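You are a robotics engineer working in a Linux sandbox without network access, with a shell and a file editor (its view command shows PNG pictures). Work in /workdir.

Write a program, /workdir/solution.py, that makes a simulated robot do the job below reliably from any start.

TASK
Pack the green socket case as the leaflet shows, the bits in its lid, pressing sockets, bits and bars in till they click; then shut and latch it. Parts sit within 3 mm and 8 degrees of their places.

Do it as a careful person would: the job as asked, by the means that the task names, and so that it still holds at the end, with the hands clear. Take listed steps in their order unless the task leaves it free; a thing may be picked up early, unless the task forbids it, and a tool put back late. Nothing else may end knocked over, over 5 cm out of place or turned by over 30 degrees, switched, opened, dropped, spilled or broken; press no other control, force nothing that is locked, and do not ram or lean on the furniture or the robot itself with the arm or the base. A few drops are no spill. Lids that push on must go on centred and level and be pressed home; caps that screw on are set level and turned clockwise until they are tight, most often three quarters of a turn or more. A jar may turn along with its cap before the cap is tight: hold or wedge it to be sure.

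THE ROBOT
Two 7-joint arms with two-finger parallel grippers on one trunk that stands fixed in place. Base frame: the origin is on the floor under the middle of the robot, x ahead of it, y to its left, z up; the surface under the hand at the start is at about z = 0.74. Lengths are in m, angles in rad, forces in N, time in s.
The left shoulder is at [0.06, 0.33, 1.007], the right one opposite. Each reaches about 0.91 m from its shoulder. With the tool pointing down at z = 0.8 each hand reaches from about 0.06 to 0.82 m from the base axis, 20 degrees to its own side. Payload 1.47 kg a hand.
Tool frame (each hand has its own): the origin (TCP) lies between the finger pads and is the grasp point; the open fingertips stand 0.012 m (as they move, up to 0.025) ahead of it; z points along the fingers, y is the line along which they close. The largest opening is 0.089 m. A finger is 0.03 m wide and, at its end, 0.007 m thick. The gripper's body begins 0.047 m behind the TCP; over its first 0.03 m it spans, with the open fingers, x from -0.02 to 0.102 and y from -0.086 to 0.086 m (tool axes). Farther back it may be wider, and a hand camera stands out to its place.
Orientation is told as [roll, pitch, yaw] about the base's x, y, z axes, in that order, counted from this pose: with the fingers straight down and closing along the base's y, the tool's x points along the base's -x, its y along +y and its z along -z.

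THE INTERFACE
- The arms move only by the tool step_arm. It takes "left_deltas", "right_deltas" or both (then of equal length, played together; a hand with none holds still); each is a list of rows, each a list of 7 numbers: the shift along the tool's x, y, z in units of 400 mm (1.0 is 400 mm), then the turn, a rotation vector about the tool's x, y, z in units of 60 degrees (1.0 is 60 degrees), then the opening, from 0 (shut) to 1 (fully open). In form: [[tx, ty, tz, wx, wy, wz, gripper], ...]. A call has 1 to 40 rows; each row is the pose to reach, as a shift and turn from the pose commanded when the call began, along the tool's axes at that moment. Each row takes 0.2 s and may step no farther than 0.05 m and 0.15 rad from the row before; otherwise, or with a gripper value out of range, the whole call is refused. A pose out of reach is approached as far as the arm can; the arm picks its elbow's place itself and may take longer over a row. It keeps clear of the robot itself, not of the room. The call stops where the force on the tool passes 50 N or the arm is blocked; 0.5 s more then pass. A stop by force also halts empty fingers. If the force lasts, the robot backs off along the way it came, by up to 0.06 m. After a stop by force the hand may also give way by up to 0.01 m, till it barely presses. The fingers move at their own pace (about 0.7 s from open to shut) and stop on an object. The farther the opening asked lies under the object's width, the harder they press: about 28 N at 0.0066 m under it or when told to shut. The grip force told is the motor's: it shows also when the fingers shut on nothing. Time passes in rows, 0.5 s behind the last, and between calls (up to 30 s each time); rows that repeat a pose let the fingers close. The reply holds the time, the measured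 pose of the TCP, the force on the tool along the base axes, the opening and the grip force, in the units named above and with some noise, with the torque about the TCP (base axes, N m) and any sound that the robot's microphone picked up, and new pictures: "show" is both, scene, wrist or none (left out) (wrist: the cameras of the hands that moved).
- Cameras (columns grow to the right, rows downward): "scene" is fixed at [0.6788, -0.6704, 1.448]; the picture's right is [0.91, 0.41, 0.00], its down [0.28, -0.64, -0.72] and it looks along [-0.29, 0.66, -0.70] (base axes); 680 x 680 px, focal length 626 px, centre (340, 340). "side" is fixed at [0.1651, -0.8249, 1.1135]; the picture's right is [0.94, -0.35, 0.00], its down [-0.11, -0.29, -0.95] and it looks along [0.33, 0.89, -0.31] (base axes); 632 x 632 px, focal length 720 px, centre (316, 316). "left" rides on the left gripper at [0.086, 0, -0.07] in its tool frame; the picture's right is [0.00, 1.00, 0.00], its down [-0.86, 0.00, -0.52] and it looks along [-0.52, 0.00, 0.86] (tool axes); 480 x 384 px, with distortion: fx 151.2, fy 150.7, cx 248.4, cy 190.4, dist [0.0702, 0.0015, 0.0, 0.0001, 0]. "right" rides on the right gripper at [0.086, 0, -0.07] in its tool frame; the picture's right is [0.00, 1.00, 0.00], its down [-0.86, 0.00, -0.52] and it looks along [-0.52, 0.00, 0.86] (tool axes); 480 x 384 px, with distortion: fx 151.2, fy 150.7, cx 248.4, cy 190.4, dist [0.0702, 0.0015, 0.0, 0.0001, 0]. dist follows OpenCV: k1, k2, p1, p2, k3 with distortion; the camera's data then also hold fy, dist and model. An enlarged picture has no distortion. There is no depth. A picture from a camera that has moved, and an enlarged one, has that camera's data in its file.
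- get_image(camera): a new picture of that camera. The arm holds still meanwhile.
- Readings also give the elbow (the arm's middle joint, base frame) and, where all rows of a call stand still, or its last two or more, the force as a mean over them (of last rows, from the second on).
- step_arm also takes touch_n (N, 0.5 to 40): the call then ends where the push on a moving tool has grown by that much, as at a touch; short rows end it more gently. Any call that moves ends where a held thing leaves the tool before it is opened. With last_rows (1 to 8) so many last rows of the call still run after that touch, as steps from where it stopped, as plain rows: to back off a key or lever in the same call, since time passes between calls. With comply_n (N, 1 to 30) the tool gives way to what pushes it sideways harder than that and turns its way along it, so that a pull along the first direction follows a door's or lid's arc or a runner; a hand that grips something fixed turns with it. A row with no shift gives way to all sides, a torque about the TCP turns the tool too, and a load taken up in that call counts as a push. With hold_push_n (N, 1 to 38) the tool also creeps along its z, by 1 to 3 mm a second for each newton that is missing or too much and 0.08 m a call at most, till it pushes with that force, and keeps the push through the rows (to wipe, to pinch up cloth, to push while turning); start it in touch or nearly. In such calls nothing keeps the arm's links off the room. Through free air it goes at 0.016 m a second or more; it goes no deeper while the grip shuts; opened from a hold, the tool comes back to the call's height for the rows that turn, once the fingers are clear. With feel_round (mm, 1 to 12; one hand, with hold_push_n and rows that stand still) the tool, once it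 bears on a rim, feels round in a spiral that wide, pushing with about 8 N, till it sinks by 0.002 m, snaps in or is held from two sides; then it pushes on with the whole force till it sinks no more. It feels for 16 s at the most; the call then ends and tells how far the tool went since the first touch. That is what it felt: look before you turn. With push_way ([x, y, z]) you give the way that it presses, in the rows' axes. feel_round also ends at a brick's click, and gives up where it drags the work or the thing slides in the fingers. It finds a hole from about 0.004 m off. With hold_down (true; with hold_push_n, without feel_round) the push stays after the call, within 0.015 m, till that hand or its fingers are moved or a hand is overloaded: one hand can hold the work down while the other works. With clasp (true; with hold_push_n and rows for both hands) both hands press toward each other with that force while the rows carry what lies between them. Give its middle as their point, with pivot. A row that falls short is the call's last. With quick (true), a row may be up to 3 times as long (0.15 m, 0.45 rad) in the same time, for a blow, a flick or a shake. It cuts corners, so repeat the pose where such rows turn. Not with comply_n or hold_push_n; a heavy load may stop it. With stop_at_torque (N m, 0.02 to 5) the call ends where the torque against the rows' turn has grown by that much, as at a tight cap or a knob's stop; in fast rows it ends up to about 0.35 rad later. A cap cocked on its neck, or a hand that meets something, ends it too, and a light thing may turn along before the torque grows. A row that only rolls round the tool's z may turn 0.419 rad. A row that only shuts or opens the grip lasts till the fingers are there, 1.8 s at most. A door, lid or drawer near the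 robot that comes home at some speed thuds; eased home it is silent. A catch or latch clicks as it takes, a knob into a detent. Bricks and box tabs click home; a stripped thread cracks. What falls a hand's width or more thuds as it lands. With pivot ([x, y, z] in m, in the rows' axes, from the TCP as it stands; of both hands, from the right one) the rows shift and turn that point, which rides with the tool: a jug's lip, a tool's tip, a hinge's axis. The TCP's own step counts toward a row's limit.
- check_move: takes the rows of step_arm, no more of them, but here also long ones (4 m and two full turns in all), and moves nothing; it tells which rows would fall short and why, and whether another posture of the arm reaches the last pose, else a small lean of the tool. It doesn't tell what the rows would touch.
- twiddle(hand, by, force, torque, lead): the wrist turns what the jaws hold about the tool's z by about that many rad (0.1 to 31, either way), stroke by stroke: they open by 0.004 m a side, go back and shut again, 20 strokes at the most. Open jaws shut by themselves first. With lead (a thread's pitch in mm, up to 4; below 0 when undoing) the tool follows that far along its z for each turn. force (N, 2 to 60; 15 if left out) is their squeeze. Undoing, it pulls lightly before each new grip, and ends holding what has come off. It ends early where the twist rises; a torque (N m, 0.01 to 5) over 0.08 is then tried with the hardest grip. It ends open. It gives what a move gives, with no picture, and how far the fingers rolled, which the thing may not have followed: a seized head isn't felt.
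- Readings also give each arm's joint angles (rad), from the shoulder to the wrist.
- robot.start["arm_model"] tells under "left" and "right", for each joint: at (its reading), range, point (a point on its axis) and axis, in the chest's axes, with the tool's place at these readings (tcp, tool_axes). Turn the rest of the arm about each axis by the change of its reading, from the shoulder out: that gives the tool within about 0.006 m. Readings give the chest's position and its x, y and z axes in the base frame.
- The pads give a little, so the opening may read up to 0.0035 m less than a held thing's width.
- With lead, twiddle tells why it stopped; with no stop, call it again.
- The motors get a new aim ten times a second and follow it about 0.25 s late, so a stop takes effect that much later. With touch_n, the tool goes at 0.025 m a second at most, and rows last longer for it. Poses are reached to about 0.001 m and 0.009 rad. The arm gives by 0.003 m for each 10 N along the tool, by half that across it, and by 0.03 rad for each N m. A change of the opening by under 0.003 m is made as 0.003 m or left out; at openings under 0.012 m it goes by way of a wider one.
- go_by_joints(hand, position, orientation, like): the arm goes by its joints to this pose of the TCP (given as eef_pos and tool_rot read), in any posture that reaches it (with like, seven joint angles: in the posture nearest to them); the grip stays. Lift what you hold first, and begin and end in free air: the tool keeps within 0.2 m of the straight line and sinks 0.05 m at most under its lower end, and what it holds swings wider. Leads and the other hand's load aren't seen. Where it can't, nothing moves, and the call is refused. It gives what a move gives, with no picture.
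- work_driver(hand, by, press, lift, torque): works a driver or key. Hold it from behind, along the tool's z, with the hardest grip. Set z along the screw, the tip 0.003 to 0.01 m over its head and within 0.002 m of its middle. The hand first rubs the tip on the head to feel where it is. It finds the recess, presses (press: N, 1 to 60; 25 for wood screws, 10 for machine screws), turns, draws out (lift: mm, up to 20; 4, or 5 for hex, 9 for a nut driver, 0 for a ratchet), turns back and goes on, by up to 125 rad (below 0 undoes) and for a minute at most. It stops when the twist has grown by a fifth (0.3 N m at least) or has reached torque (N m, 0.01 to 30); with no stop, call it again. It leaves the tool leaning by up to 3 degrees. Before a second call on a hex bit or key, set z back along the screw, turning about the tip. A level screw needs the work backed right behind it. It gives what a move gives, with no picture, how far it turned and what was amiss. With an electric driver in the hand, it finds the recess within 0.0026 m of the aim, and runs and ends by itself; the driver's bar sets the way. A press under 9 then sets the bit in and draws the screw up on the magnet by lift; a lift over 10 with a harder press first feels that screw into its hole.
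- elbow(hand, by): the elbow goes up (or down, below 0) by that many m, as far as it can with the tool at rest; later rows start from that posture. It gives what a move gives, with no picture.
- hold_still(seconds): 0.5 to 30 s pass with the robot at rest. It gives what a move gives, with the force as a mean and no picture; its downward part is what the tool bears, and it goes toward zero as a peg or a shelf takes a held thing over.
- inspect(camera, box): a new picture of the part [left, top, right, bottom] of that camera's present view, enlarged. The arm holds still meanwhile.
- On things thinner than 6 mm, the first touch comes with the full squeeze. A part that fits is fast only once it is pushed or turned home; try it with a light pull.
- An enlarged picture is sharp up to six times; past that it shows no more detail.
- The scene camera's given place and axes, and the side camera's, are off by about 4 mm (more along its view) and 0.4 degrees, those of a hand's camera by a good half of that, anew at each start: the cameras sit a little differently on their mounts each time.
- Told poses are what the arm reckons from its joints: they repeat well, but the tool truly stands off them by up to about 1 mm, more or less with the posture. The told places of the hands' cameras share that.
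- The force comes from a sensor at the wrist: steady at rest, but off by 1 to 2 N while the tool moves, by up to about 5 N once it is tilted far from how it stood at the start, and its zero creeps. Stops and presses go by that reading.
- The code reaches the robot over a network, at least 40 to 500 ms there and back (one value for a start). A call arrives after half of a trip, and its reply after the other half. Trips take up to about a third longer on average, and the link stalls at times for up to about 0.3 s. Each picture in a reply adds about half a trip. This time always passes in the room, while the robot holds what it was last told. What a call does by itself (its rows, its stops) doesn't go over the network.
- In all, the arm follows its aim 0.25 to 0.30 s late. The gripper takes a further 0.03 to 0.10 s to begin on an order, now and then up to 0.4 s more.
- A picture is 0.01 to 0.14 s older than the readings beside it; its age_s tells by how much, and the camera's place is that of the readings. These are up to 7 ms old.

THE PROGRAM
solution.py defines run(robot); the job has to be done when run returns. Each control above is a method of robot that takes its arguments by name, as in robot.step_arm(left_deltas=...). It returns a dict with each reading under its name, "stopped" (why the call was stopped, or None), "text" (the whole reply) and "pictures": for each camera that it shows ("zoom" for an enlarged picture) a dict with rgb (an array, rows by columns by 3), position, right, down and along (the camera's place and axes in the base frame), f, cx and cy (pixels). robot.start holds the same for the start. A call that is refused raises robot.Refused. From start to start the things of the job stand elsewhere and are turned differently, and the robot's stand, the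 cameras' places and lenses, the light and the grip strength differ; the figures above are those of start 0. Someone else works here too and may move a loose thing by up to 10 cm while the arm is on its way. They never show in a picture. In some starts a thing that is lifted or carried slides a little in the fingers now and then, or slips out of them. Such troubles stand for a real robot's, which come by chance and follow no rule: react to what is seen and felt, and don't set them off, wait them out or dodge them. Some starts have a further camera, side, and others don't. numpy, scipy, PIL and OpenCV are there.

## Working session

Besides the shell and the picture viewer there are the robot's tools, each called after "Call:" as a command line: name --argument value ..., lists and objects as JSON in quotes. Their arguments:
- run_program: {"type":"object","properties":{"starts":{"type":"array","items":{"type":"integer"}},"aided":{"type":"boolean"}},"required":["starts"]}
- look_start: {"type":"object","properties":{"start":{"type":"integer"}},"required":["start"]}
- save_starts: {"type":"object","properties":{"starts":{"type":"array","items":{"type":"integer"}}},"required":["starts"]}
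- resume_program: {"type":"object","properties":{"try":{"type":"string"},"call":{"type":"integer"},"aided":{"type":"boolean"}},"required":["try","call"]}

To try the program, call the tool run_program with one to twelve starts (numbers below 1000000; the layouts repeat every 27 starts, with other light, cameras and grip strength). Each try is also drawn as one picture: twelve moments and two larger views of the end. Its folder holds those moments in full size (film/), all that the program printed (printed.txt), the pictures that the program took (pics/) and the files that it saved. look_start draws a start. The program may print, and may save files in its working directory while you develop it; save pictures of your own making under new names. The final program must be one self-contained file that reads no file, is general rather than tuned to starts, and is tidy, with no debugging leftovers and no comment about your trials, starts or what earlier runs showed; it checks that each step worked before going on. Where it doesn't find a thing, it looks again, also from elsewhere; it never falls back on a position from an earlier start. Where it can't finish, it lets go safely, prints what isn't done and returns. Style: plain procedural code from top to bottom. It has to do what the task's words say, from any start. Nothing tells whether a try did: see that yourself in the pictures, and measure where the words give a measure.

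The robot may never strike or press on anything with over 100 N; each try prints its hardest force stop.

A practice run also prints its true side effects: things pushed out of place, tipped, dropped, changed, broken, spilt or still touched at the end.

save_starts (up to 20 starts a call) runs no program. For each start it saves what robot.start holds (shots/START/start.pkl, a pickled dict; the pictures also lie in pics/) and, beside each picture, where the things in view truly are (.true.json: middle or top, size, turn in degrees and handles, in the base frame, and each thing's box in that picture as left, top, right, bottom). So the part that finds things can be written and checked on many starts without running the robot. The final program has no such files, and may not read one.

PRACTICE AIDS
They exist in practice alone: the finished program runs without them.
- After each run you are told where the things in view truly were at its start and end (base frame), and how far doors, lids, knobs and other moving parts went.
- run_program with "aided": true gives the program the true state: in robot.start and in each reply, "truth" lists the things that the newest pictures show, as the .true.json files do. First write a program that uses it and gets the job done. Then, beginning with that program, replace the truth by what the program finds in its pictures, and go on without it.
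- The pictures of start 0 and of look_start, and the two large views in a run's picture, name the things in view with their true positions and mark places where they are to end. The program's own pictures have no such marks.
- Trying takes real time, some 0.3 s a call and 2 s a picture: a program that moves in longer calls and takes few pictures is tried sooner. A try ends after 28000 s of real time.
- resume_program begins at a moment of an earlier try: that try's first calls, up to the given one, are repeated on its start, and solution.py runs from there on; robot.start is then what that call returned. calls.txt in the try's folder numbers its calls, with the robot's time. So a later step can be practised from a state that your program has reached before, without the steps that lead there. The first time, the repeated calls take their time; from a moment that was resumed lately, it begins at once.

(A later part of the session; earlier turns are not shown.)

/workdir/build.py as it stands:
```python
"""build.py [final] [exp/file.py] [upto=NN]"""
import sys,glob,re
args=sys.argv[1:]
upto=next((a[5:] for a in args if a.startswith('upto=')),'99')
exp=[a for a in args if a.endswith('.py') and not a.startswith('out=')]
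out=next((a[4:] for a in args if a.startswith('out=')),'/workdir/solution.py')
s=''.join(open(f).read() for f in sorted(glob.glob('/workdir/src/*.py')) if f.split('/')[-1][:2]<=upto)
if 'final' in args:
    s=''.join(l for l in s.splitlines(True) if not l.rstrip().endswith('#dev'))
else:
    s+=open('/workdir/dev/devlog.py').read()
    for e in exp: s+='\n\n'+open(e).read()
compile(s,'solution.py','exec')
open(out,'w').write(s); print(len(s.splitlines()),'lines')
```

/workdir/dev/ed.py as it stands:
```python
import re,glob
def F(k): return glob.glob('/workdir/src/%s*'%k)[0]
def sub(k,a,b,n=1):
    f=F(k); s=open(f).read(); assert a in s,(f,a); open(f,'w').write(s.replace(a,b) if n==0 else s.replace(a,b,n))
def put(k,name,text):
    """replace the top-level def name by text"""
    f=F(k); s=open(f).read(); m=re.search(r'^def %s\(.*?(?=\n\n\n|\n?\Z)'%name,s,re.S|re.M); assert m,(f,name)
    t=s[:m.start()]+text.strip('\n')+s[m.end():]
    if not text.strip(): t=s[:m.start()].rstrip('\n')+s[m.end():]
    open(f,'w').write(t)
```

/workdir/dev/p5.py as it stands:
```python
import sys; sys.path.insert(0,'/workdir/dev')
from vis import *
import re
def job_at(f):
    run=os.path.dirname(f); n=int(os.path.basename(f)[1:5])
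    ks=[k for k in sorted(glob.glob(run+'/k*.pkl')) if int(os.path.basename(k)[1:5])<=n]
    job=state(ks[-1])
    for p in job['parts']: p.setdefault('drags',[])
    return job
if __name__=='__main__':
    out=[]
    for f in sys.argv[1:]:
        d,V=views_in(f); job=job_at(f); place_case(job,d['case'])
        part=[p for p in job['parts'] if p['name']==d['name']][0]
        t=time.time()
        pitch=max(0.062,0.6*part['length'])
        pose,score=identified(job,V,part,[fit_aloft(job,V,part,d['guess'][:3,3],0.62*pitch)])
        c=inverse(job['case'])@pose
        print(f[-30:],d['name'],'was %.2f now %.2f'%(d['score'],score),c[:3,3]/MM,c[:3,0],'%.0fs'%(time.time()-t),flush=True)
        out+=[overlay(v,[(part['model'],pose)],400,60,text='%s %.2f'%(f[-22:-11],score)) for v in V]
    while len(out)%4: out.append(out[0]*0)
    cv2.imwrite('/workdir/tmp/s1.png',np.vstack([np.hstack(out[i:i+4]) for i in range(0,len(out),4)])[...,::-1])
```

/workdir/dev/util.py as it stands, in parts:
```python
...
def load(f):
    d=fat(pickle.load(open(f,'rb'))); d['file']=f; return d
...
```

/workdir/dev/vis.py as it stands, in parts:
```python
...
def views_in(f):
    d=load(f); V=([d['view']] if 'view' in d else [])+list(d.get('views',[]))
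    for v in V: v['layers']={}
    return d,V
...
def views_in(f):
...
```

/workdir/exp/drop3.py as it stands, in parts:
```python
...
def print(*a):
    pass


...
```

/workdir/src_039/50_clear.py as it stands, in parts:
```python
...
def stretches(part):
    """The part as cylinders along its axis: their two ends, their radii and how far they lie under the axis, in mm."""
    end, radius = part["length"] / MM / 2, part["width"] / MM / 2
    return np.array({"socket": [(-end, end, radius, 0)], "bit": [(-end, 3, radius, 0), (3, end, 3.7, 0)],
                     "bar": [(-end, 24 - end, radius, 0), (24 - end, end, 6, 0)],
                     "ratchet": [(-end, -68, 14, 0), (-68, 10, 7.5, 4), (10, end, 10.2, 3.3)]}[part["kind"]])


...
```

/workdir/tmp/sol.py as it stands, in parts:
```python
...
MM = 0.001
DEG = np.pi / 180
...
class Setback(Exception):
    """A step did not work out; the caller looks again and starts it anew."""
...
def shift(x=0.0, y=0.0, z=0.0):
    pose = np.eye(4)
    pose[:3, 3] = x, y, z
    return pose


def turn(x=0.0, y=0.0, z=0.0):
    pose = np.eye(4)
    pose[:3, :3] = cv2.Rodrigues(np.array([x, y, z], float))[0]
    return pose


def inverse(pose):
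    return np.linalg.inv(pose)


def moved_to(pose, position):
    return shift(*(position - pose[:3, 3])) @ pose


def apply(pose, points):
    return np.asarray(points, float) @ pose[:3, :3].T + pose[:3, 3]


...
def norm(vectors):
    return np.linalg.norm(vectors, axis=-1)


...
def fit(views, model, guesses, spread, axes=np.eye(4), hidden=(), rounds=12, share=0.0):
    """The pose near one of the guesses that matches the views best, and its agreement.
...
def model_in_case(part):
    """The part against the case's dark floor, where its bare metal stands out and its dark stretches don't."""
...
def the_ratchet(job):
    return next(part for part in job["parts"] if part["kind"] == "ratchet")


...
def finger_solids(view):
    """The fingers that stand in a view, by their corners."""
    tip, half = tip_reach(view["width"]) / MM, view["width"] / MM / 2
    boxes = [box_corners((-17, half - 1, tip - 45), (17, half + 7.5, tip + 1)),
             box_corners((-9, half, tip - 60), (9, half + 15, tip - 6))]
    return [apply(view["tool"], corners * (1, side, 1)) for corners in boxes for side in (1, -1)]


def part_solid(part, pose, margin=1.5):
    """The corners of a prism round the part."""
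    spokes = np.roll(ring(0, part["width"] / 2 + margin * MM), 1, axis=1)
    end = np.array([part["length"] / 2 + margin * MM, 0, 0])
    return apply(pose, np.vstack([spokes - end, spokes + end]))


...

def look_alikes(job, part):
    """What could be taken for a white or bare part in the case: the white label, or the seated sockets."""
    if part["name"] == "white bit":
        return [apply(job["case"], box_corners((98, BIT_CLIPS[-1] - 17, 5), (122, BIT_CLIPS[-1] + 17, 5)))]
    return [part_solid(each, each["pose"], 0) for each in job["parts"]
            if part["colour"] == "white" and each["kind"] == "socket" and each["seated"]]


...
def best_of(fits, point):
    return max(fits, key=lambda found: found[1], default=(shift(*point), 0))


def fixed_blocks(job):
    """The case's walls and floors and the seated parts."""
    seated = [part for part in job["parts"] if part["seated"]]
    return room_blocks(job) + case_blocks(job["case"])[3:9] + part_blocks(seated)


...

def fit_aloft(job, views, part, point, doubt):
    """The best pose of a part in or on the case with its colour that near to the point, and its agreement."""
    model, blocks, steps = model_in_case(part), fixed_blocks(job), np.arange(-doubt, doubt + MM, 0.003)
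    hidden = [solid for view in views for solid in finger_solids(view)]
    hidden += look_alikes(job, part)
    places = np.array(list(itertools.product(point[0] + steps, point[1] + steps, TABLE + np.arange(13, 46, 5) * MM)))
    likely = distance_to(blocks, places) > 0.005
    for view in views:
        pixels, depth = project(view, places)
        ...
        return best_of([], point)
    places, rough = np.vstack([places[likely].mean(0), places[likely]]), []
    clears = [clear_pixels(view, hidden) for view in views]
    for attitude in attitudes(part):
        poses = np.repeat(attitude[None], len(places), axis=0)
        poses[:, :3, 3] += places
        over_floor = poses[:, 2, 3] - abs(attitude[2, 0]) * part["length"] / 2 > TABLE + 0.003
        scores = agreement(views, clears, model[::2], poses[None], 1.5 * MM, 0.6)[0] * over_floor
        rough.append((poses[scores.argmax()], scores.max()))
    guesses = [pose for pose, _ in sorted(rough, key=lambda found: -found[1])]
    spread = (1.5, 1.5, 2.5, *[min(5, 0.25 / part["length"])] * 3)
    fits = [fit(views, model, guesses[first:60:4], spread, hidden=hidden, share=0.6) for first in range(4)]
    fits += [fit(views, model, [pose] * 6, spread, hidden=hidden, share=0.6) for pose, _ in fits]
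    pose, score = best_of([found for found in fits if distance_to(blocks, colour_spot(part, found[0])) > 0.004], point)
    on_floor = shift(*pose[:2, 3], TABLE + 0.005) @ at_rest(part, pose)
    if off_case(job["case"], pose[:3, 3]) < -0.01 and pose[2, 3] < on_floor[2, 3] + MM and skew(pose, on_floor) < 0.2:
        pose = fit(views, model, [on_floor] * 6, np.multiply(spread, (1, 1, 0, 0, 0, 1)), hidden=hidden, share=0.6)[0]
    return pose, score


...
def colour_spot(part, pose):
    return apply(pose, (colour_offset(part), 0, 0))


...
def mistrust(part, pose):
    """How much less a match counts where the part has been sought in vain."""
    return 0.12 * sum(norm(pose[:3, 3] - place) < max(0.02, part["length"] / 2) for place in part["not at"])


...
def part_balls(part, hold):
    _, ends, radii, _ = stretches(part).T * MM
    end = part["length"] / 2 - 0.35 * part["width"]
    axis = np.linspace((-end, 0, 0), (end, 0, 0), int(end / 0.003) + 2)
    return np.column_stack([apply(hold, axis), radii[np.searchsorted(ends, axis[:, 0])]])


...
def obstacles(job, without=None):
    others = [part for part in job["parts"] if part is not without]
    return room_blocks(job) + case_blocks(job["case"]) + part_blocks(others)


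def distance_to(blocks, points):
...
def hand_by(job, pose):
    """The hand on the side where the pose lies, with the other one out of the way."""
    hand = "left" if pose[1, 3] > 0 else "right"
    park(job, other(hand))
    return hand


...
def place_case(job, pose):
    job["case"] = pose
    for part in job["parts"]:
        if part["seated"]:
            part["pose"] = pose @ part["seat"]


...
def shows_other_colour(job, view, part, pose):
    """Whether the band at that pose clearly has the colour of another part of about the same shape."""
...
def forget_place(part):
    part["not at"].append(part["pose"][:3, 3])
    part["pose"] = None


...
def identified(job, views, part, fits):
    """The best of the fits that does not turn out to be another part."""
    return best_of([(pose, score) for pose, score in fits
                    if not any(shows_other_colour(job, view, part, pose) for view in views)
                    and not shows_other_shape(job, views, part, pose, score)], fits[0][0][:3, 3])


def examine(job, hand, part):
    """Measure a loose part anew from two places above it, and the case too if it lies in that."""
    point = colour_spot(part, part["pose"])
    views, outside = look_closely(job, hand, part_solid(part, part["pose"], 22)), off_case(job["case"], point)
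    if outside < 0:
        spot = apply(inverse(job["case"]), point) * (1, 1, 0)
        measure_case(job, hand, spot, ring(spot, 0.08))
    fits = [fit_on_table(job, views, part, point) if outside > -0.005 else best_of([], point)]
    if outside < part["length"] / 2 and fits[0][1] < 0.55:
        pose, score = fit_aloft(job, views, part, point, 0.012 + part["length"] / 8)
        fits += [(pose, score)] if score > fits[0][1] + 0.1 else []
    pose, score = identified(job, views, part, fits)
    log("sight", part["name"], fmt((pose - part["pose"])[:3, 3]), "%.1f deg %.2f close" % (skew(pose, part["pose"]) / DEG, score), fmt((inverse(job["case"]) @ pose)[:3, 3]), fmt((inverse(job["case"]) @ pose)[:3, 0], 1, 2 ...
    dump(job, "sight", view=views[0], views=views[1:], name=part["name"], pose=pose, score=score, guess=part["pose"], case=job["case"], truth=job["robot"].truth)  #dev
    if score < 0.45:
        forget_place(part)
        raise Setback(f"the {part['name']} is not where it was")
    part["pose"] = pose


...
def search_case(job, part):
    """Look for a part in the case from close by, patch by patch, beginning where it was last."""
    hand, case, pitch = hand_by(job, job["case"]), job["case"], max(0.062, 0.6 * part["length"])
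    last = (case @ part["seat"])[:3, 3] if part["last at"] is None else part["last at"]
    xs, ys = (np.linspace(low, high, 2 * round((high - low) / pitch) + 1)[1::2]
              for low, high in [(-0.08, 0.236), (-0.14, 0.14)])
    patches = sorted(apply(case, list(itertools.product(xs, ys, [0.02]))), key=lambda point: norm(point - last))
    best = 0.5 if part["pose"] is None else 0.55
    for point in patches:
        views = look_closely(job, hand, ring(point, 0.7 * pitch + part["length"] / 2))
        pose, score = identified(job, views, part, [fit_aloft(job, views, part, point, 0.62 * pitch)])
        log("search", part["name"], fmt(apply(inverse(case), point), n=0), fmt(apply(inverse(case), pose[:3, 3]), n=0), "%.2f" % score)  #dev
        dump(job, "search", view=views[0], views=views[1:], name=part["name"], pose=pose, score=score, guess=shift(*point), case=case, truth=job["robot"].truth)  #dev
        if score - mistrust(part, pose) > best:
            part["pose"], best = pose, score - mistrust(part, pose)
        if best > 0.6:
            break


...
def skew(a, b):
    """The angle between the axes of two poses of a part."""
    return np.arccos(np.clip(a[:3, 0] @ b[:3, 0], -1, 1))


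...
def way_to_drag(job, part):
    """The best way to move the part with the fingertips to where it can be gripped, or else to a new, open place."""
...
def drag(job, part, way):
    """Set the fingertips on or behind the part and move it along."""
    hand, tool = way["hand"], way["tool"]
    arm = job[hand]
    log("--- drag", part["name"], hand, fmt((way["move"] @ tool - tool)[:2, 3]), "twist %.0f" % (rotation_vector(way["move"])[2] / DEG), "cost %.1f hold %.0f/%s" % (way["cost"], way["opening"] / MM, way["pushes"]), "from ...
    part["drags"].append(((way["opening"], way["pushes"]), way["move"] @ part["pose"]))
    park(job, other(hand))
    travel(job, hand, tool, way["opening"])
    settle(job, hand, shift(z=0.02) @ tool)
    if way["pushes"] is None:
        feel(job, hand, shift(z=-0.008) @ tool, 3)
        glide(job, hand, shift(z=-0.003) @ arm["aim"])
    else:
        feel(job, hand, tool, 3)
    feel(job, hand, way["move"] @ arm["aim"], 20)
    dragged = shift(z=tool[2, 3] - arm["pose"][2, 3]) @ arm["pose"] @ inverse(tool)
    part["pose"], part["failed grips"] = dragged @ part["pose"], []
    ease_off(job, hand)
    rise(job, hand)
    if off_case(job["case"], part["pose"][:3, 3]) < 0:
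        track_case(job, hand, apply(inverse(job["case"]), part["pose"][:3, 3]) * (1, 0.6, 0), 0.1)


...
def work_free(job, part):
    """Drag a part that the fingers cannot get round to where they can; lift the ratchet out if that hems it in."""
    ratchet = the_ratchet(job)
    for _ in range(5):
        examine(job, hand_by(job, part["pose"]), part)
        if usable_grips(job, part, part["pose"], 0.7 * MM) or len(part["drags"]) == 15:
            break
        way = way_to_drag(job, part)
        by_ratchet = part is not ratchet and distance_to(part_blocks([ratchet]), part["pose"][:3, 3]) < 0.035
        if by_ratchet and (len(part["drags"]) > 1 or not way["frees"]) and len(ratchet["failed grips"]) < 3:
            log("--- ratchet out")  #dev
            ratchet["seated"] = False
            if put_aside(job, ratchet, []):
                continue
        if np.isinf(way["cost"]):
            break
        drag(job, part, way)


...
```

```bash
cd /workdir && cat > tmp/e1.py <<'E'
import sys; sys.path.insert(0,'dev')
from ed import *
sub('45','''def fit_aloft(''','''def unlikeliness(job, part, pose):
    """How much less a match counts for being sunk into what is fixed, or for resting on nothing."""
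    balls = part_balls(part, pose)
    sunk, afloat = ((distance_to(blocks, balls[:, :3]) - balls[:, 3]).min()
                    for blocks in (fixed_blocks(job), obstacles(job, part)))
    return 15 * max(-sunk - 0.003, afloat - 0.003, 0)


def fit_aloft(''')
sub('45','''        rough.append((poses[scores.argmax()], scores.max()))
''','''        rough.append((poses[scores.argmax()], scores.max() - unlikeliness(job, part, poses[scores.argmax()]) / 2))
''')
sub('45','''    pose, score = best_of([found for found in fits if distance_to(blocks, colour_spot(part, found[0])) > 0.004], point)
''','''    pose, score = best_of([(pose, score - unlikeliness(job, part, pose)) for pose, score in fits], point)
''')
sub('55','''        if score - mistrust(part, pose) > best:
            part["pose"], best = pose, score - mistrust(part, pose)
''','''        score -= mistrust(part, pose) * (0.3 if score > 0.57 else 1)
        if score > best:
            part["pose"], best = pose, score
''')
sub('70','''    part["pose"], part["failed grips"] = dragged @ part["pose"], []
''','''    halfway = (dragged @ part["pose"] + part["pose"])[:3, 3] / 2
    part["pose"], part["failed grips"] = moved_to(dragged @ part["pose"], halfway), []
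''')
E
python3 tmp/e1.py && python3 build.py out=tmp/b.py && head -12 dev/vis.py && python3 - <<'E'
import pickle
for r in pickle.load(open('/workdir/tmp/p6.pkl','rb')):
    if r[1]>0.56 and r[2]<-3.5 or r[0]=='white bit' and r[1]>0.465 and r[2]>-4.5: print(r[0],'%.2f %.0f'%r[1:3],r[3].round(),'%.2f'%r[4],r[5])
E
```

```text
2533 lines
import sys,subprocess; sys.path.insert(0,'/workdir/dev')
from util import *
subprocess.run([sys.executable,'/workdir/build.py','out=/workdir/tmp/sol.py'],stdout=subprocess.DEVNULL,check=True)
from sol import *
import sol
np.set_printoptions(precision=2,suppress=True,linewidth=200)
NUM=dict(ten=0,eleven=1,twelve=2,thirteen=3,fourteen=4,fifteen=5,seventeen=6,nineteen=7)
def survey_data(s,run='014'):
    d=loads(f'/workdir/runs/{run}_start{s}/*survey.pkl')[0]
    for k in ('views','fingers','close'):
        for v in d[k]: v['layers']={}
    st=start(s); job={'left':{},'right':{}}; note_readings(job,st); d['cal']={}
red bit 0.57 -15 [51. 24. 47.] 0.95 039_start1/d2029_search.pkl
white bit 0.62 1 [112.   3.  15.] 0.04 039_start1/d2969_search.pkl
white bit 0.51 -4 [ -6. -70.  28.] -0.31 039_start10/d3368_search.pkl
white bit 0.64 1 [-30. 105.  17.] -0.32 039_start11/d1701_search.pkl
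green bit 0.73 -5 [103. -45.  23.] 0.25 039_start15/d1844_search.pkl
white bit 0.47 -1 [100. -97.  14.] 0.00 039_start15/d1971_search.pkl
white bit 0.47 -0 [-26. -32.  26.] -0.87 039_start15/d1993_search.pkl
white bit 0.49 -2 [-2. 94. 32.] 0.04 039_start15/d2081_search.pkl
white bit 0.47 3 [105. -93.  22.] -0.21 039_start15/d2169_search.pkl
white bit 0.47 -0 [-25. -33.  27.] -0.85 039_start15/d2179_search.pkl
white bit 0.50 -0 [102. -96.  16.] -0.10 039_start15/d2355_search.pkl
white bit 0.51 3 [105. -91.  25.] -0.12 039_start15/d2541_search.pkl
white bit 0.49 -3 [-29. -35.  10.] -0.20 039_start15/d2551_search.pkl
white bit 0.51 -4 [-2. 94. 29.] -0.06 039_start15/d2639_search.pkl
white bit 0.64 -1 [95. 50. 14.] 0.00 039_start19/d2310_search.pkl
white bit 0.62 1 [16. 70. 14.] 0.00 039_start8/d1971_search.pkl
white bit 0.57 -0 [22. 74. 18.] 0.29 039_start8/d2311_search.pkl
white bit 0.51 -3 [ -7. -70.  28.] -0.29 039_start8/d2367_search.pkl
```

```bash
cd /workdir && cat > tmp/e2.py <<'E'
import sys; sys.path.insert(0,'dev')
from ed import *
sub('70','''    halfway = (dragged @ part["pose"] + part["pose"])[:3, 3] / 2
    part["pose"], part["failed grips"] = moved_to(dragged @ part["pose"], halfway), []
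''','''    part["pose"], part["failed grips"] = dragged @ part["pose"], []
''')
sub('70','''    ratchet = the_ratchet(job)
    for _ in range(5):
        examine(job, hand_by(job, part["pose"]), part)
''','''    ratchet, before = the_ratchet(job), None
    for _ in range(5):
        examine(job, hand_by(job, part["pose"]), part, before)
''')
sub('70','''        way = way_to_drag(job, part)
        by_ratchet''','''        way, before = way_to_drag(job, part), part["pose"]
        by_ratchet''')
sub('55','''def examine(job, hand, part):
    """Measure a loose part anew from two places above it, and the case too if it lies in that."""
''','''def examine(job, hand, part, otherwise=None):
    """Measure a loose part anew from two places above it, and the case too if it lies in that.

    otherwise is a second pose at which to look for it."""
''')
sub('55','''    if score < 0.45:
        forget_place(part)
        raise Setback(f"the {part['name']} is not where it was")
    part["pose"] = pose
''','''    if score > 0.45:
        part["pose"] = pose
    elif otherwise is not None:
        part["pose"] = otherwise
        examine(job, hand, part)
    else:
        forget_place(part)
        raise Setback(f"the {part['name']} is not where it was")
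''')
E
python3 tmp/e2.py && cd runs && timeout 500 python3 ../dev/p5.py 039_start10/d2822_search.pkl 039_start10/d2826_search.pkl 039_start15/d1971_search.pkl 039_start15/d1844_search.pkl 039_start1/d2029_search.pkl 039_start10/d3368_search.pkl 039_start15/d2639_search.pkl 039_start15/d2551_search.pkl
```

```text
039_start10/d2822_search.pkl white bit was 0.47 now 0.00 [ 35.65 -26.3   27.87] [1.   0.03 0.  ] 2s
039_start10/d2826_search.pkl white bit was 0.00 now 0.00 [ 28.79 -22.08  33.93] [1.   0.03 0.  ] 2s
039_start15/d1971_search.pkl white bit was 0.47 now 0.45 [100.47 -96.8   13.6 ] [-0.56  0.83  0.  ] 3s
039_start15/d1844_search.pkl green bit was 0.73 now 0.70 [102.15 -45.19  24.12] [-0.88 -0.17  0.45] 3s
039_start1/d2029_search.pkl red bit was 0.57 now 0.00 [47.   19.83 49.55] [1. 0. 0.] 1s
039_start10/d3368_search.pkl white bit was 0.51 now 0.37 [ -7.16 -80.46  36.11] [-0.16  0.8   0.58] 3s
039_start15/d2639_search.pkl white bit was 0.51 now 0.43 [-2.59 96.44 30.4 ] [ 0.01 -1.    0.01] 3s
039_start15/d2551_search.pkl white bit was 0.49 now 0.48 [-26.51 -32.8   25.62] [-0.48  0.18 -0.86] 2s
```

View /workdir/tmp/s1.png

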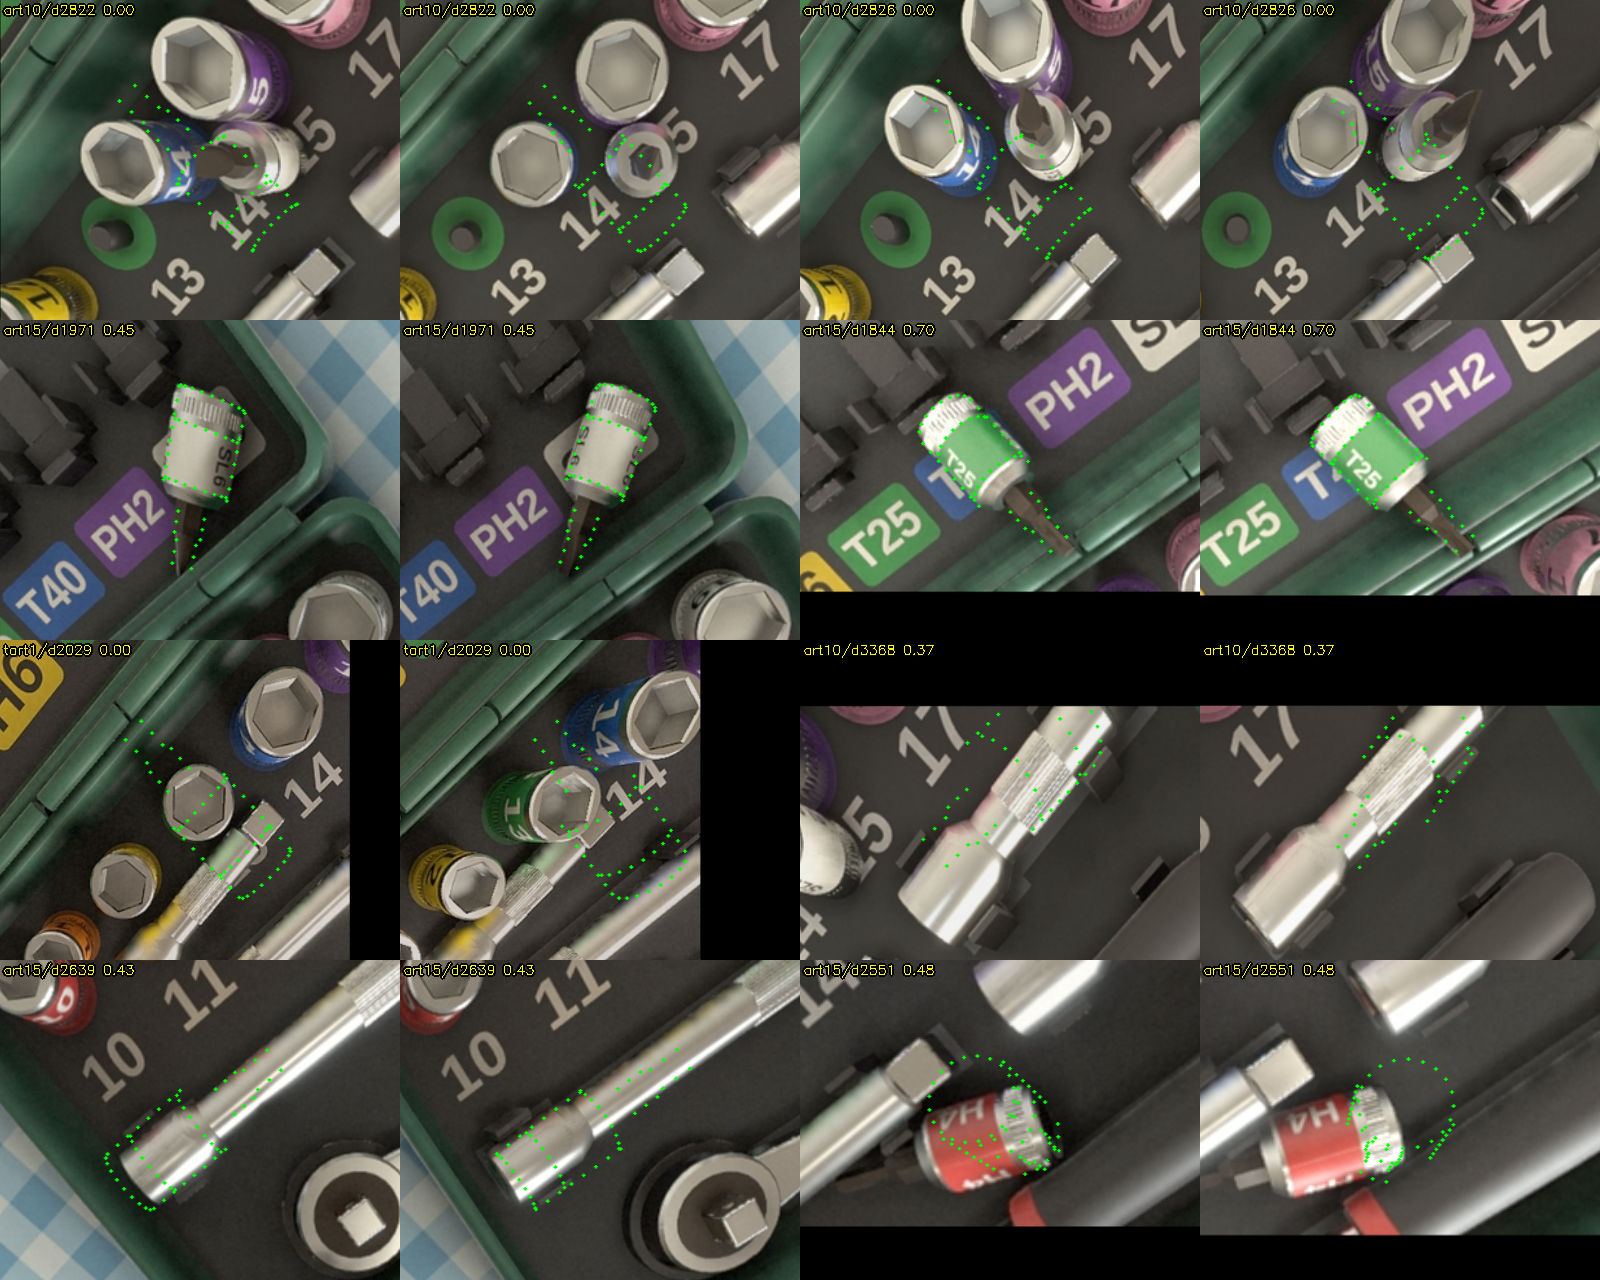

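```bash
cd /workdir && cat > dev/p8.py <<'E'
import sys; sys.path.insert(0,'/workdir/dev')
from p5 import *
fs=['039_start10/d2822_search.pkl','039_start10/d2826_search.pkl']
for f in sorted(glob.glob('/workdir/runs/039_start*/d*search.pkl')):
    if 'start15' in f and len([g for g in fs if 'start15' in g])>=3: continue
    d=pickle.load(open(f,'rb'))
    g=apply(inverse(d['case']),d['guess'][:3,3])/MM
    if abs(g[0]-110)<20 and abs(g[1]+105)<20 and sum(f[14:26] in h for h in fs if h.startswith('/'))<3: fs.append(f)
la=sol.look_alikes
for f in fs:
    f=os.path.join('/workdir/runs',f)
    d,V=views_in(f); job=job_at(f); place_case(job,d['case'])
    part=job['parts'][-1]; o=''
    for hide in (1,0):
        sol.look_alikes=la if hide else (lambda j,p:[])
        pose,score=fit_aloft(job,V,part,d['guess'][:3,3],0.62*.062)
        c=inverse(job['case'])@pose
        o+=' | %.2f %s %.2f oc %d'%(score,(c[:3,3]/MM).round(),c[2,0],sum(shows_other_colour(job,v,part,pose) for v in V))
    print(f[18:-11],o,flush=True)
E
timeout 560 python3 dev/p8.py
```

```text
start10/d2822  | 0.40 [ 36. -26.  28.] -0.57 oc 1 | 0.40 [ 36. -26.  28.] -0.57 oc 1
start10/d2826  | 0.42 [ 29. -22.  34.] -0.27 oc 1 | 0.42 [ 29. -22.  34.] -0.27 oc 1
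```

```bash
cd /workdir && sed -i 's/abs(g\[0\]-110)<20/abs(g[0]-78)<20/' dev/p8.py && cat >> dev/p8.py <<'E'
    if 'd282' in f:
        hid=[s for v in V for s in finger_solids(v)]
        socks=[part_solid(e,e['pose'],0) for e in job['parts'] if e['kind']=='socket' and e['seated']]
        for h in (hid,hid+socks):
            G=[job['case']@shift(x*MM,y*MM,.03)@turn(y=-90*DEG) for x in (28,31,34) for y in (-23,-26,-29)]
            p,s=fit(V,model_in_case(part),G,(2,2,.5,2,2,0),hidden=h,share=.6); print('   standing %.2f'%s,(inverse(job['case'])@p)[:3,3]/MM,sum(shows_other_colour(job,v,part,p) for v in V))
E
timeout 560 python3 dev/p8.py
```

```text
start10/d2822  | 0.40 [ 36. -26.  28.] -0.57 oc 1 | 0.40 [ 36. -26.  28.] -0.57 oc 1
   standing 0.36 [ 41.65 -20.01  30.66] 0
   standing 0.32 [ 35.65 -28.97  30.39] 0
start10/d2826  | 0.42 [ 29. -22.  34.] -0.27 oc 1 | 0.42 [ 29. -22.  34.] -0.27 oc 1
   standing 0.32 [ 27.3  -34.39  30.26] 0
   standing 0.36 [ 27.42 -34.19  29.99] 0
start1/d1734  | 0.36 [ 58. -97.  40.] -0.44 oc 0 | 0.34 [ 59. -96.  37.] -0.38 oc 0
start1/d1913  | 0.32 [108. -84.  14.] 0.00 oc 2 | 0.38 [103. -95.  25.] -0.29 oc 0
start1/d2085  | 0.36 [ 58. -96.  38.] -0.45 oc 0 | 0.36 [ 108. -114.   39.] -0.41 oc 0
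start10/d0335  | 0.32 [108. -85.  13.] -0.38 oc 2 | 0.37 [104. -97.  24.] -0.30 oc 0
start10/d0503  | 0.32 [108. -85.  12.] -0.36 oc 2 | 0.35 [104. -97.  22.] -0.33 oc 0
start10/d0671  | 0.32 [103. -81.  24.] 0.65 oc 1 | 0.37 [102. -97.  25.] -0.27 oc 0
start15/d1971  | 0.45 [100. -97.  14.] 0.00 oc 0 | 0.58 [100. -97.  16.] 0.02 oc 0
start15/d2157  | 0.37 [100. -94.  34.] 0.59 oc 1 | 0.56 [102. -98.  16.] 0.01 oc 0
start15/d2343  | 0.43 [102. -81.  28.] 0.78 oc 0 | 0.54 [101. -96.  19.] 0.22 oc 0
start19/d1585  | 0.30 [104. -90.  18.] -0.28 oc 2 | 0.39 [109. -96.  25.] -0.20 oc 0
start8/d2226  | 0.36 [108. -82.  32.] 0.84 oc 0 | 0.30 [107. -83.  14.] 0.00 oc 2
start8/d2403  | 0.35 [108. -82.  31.] 0.81 oc 0 | 0.33 [107. -94.  11.] 0.23 oc 0
start8/d2580  | 0.31 [108. -85.  35.] 0.81 oc 0 | 0.36 [108. -82.  33.] 0.85 oc 0
```

```bash
cd /workdir && cat > tmp/e3.py <<'E'
import sys; sys.path.insert(0,'dev')
from ed import *
put('40','look_alikes','''
def look_alikes(job, part):
    """The seated sockets, if their bare tops could be taken for the part."""
    return [part_solid(each, each["pose"], 0) for each in job["parts"]
            if part["colour"] == "white" and each["kind"] == "socket" and each["seated"]]
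''')
E
python3 tmp/e3.py && cat > dev/p9.py <<'E'
import sys; sys.path.insert(0,'/workdir/dev')
from p5 import *
R=[r for r in pickle.load(open('/workdir/tmp/p6.pkl','rb')) if r[1]>0.54]
seen=[];K=[]
for r in R:
    if not any(r[0]==s[0] and norm(r[3]-s[3])<4 for s in K): K.append(r)
for r in K[int(sys.argv[1])::2]:
    f='/workdir/runs/'+r[5]
    d,V=views_in(f); job=job_at(f); place_case(job,d['case'])
    part=[p for p in job['parts'] if p['name']==d['name']][0]
    pose,score=identified(job,V,part,[fit_aloft(job,V,part,d['guess'][:3,3],0.62*max(0.062,0.6*part['length']))])
    print(r[5][4:-11],r[0],'%.2f->%.2f'%(r[1],score),((pose-d['pose'])[:3,3]/MM).round(),'%.0f'%(skew(pose,d['pose'])/DEG),flush=True)
E
(timeout 500 python3 dev/p9.py 0 > tmp/o0.txt & sleep 3; timeout 500 python3 dev/p9.py 1 > tmp/o1.txt; wait); cat tmp/o0.txt tmp/o1.txt
```

```text
start1/d0398 14 mm socket 0.60->0.60 [ 1.  0. -5.] 2
start1/d0470 14 mm socket 0.66->0.66 [0. 0. 0.] 0
start1/d0952 short bar 0.63->0.63 [-0. -0.  0.] 2
start1/d1266 short bar 0.63->0.63 [ 0. -0.  2.] 3
start1/d1654 red bit 0.69->0.69 [ 0. -0. -0.] 0
start1/d2029 red bit 0.57->0.00 [-4. -4.  3.] 81
start1/d2483 yellow bit 0.68->0.68 [0. 0. 0.] 0
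start1/d2969 white bit 0.62->0.60 [-11.  21.  -3.] 169
start10/d1655 red bit 0.69->0.69 [0. 0. 0.] 0
start10/d2149 orange bit 0.62->0.62 [0. 0. 0.] 0
start10/d2677 green bit 0.62->0.62 [0. 0. 0.] 0
start11/d0720 short bar 0.63->0.68 [ 0.  0. -5.] 4
start11/d1200 orange bit 0.72->0.72 [0. 0. 0.] 0
start11/d1579 green bit 0.67->0.67 [0. 0. 0.] 0
start15/d0285 13 mm socket 0.71->0.71 [0. 0. 0.] 0
start15/d0801 short bar 0.72->0.72 [0. 0. 0.] 0
start15/d1540 orange bit 0.68->0.68 [0. 0. 0.] 0
start19/d0287 13 mm socket 0.70->0.70 [0. 0. 0.] 0
start19/d0823 red bit 0.68->0.68 [0. 0. 0.] 0
start19/d1206 red bit 0.68->0.68 [0. 0. 0.] 0
start19/d1513 orange bit 0.55->0.55 [0. 0. 0.] 0
start19/d2032 yellow bit 0.63->0.63 [0. 0. 0.] 0
start19/d2310 white bit 0.64->0.64 [0. 0. 0.] 0
start8/d0800 short bar 0.72->0.70 [-0. -0.  0.] 0
start8/d1302 red bit 0.71->0.72 [-0.  0.  0.] 0
start8/d1844 green bit 0.67->0.66 [ 1. -0.  2.] 5
start8/d2311 white bit 0.57->0.57 [0. 0. 0.] 0
start1/d0402 14 mm socket 0.63->0.62 [-0. -0.  0.] 0
start1/d0840 short bar 0.62->0.62 [-0. -0.  0.] 0
start1/d1079 short bar 0.65->0.64 [ 0. -0.  0.] 1
start1/d1554 red bit 0.70->0.70 [0. 0. 0.] 0
start1/d1841 red bit 0.58->0.57 [ 0. -1.  1.] 4
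start1/d2364 orange bit 0.72->0.72 [0. 0. 0.] 0
start1/d2658 green bit 0.69->0.69 [0. 0. 0.] 0
start10/d1480 short bar 0.72->0.72 [-0. -0.  0.] 0
start10/d1802 orange bit 0.59->0.59 [-0.  0.  0.] 0
start10/d2540 yellow bit 0.70->0.69 [1. 1. 2.] 5
start11/d0378 14 mm socket 0.77->0.77 [ 0. -0.  0.] 0
start11/d1064 red bit 0.68->0.68 [0. 0. 0.] 0
start11/d1462 yellow bit 0.64->0.63 [ 0.  0. -1.] 3
start11/d1701 white bit 0.64->0.64 [0. 0. 0.] 0
start15/d0693 short bar 0.66->0.65 [ 2.  6. -6.] 14
start15/d1015 red bit 0.66->0.67 [0. 0. 0.] 0
start15/d1844 green bit 0.73->0.70 [-1. -0.  2.] 12
start19/d0655 short bar 0.70->0.70 [0. 0. 0.] 0
start19/d0929 red bit 0.67->0.67 [0. 0. 0.] 0
start19/d1509 orange bit 0.56->0.56 [0. 0. 0.] 0
start19/d1807 yellow bit 0.67->0.66 [0. 0. 2.] 2
start19/d2162 green bit 0.60->0.60 [0. 0. 0.] 0
start8/d0598 17 mm socket 0.70->0.70 [0. 0. 0.] 0
start8/d1158 short bar 0.71->0.71 [0. 0. 0.] 0
start8/d1432 orange bit 0.72->0.72 [0. 0. 0.] 0
start8/d1971 white bit 0.62->0.62 [0. 0. 0.] 0
```

```bash
cd /workdir/runs && timeout 500 python3 ../dev/p5.py 039_start1/d2969_search.pkl 039_start15/d0693_search.pkl; grep -n -A6 "#2968" 039_start1/log.txt | head -12 | cut -c1-200
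```

```text
039_start1/d2969_search.pkl white bit was 0.62 now 0.60 [101.32  24.62  11.94] [-0.45  0.87 -0.22] 3s
039_start15/d0693_search.pkl short bar was 0.66 now 0.65 [113.16 -60.94  37.17] [-0.16  0.51  0.84] 6s
2663:[4608]    #2968 t4071 l n3 (604.9 125.7 850.2) (135 0 10) err (-0.2 -0.1 0.2) F (-0.1 -0.3 -0.9) w 59.7/60.0 g0 q (0.34 0.41 0.00 1.90 0.12 0.68 -0.54) M (0.02 -0.05 0.02)  stops so far: 1, the h
2664-[4611] search white bit (141 0 20) (112 3 15) 0.62
2665-[4613]    #2970 t4075 l n4 (518.7 73.4 850.4) (135 0 10) err (-0.8 1.0 0.4) F (-0.3 0.1 -1.3) w 59.7/60.0 g0 q (0.46 0.24 0.04 2.15 0.07 0.58 -0.35) M (-0.03 -0.07 0.02)  stops so far: 1, the har
2666-[4614]    #2972 t4076 l n3 (576.1 129.7 849.7) (135 0 10) err (0.1 0.7 -0.3) F (-0.3 0.4 -0.9) w 59.7/60.0 g0 q (0.34 0.32 0.01 2.03 0.12 0.64 -0.52) M (-0.08 -0.07 0.01)  stops so far: 1, the ha
2667-[4616] case (-0.2 1.9 -0.2) 0.1 deg 0.72
2668-[4617] sight white bit (0.9 -0.4 -1.2) 4.6 deg 0.62 close (113.1 0.8 13.8) (0.48 -0.88 0.00)
2669-[4630] --- drag white bit right (-13.2 9.1) twist -28 cost 4.4 hold 0/180 from (113.1 0.8 13.8) (0.48 -0.88 0.00)
```

View /workdir/tmp/s1.png

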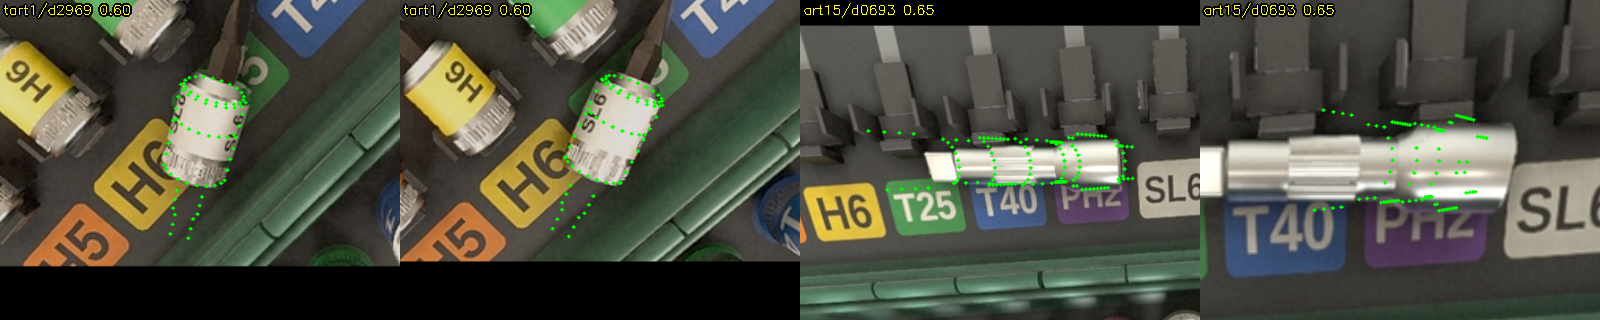

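```bash
cd /workdir && grep -n "def stretches" -A10 src/50_clear.py && cat > tmp/e4.py <<'E'
import sys; sys.path.insert(0,'dev')
from ed import *
sub('45','''    fits += [fit(views, model, [pose] * 6, spread''','''    end_for_end = best_of(fits, point)[0] @ shift(stretches(part)[0, :2].sum() * MM) @ turn(z=np.pi)
    fits += [fit(views, model, [end_for_end] * 6, spread, hidden=hidden, share=0.6)]
    fits += [fit(views, model, [pose] * 6, spread''')
E
python3 tmp/e4.py && cd runs && timeout 500 python3 ../dev/p5.py 039_start1/d2969_search.pkl 039_start8/d2311_search.pkl 039_start15/d1971_search.pkl 039_start11/d1701_search.pkl; cd .. && python3 build.py && python3 dev/check.py | tail -5
```

```text
21:def stretches(part):
22-    """The part as cylinders along its axis: their two ends, their radii and how far they lie under the axis, in mm."""
23-    end, radius = part["length"] / MM / 2, part["width"] / MM / 2
24-    return np.array({"socket": [(-end, end, radius, 0)], "bit": [(-end, 3, radius, 0), (3, end, 3.7, 0)],
25-                     "bar": [(-end, 24 - end, radius, 0), (24 - end, end, 6, 0)],
26-                     "ratchet": [(-end, -68, 14, 0), (-68, 10, 7.5, 4), (10, end, 10.2, 3.3)]}[part["kind"]])
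27-
28-
29-def part_balls(part, hold):
30-    _, ends, radii, _ = stretches(part).T * MM
31-    end = part["length"] / 2 - 0.35 * part["width"]
039_start1/d2969_search.pkl white bit was 0.62 now 0.62 [112.22   3.49  13.6 ] [ 0.44 -0.9   0.  ] 3s
039_start8/d2311_search.pkl white bit was 0.57 now 0.57 [22.21 73.68 18.07] [-0.19 -0.94  0.29] 3s
039_start15/d1971_search.pkl white bit was 0.47 now 0.58 [100.44 -96.61  15.75] [-0.56  0.82  0.02] 3s
039_start11/d1701_search.pkl white bit was 0.64 now 0.64 [-29.86 105.47  16.94] [ 0.72 -0.62 -0.32] 3s
2538 lines
checked
```

```bash
cd /workdir && python3 build.py final && python3 dev/check.py /workdir/solution.py all | tail -8; grep -n "#dev\|log(\|dump(\|truth\|checkpoint" solution.py | head; rm -rf src_040; cp -r src src_040; cp solution.py tmp/final_040.py; head -30 solution.py
```

```text
2431 lines
long []
checked
"""Pack the socket case, then shut and latch it."""
import itertools

import cv2
import numpy as np
from scipy import ndimage, optimize
from scipy.spatial.transform import Rotation

MM = 0.001
DEG = np.pi / 180
HANDS = ("left", "right")


class Setback(Exception):
    """A step did not work out; the caller looks again and starts it anew."""


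# ---------------------------------------------------------------- geometry

UP = np.array([0.0, 0.0, 1.0])
DOWN = np.diag([-1.0, 1.0, -1.0, 1.0])


def shift(x=0.0, y=0.0, z=0.0):
    pose = np.eye(4)
    pose[:3, 3] = x, y, z
    return pose


def turn(x=0.0, y=0.0, z=0.0):
```

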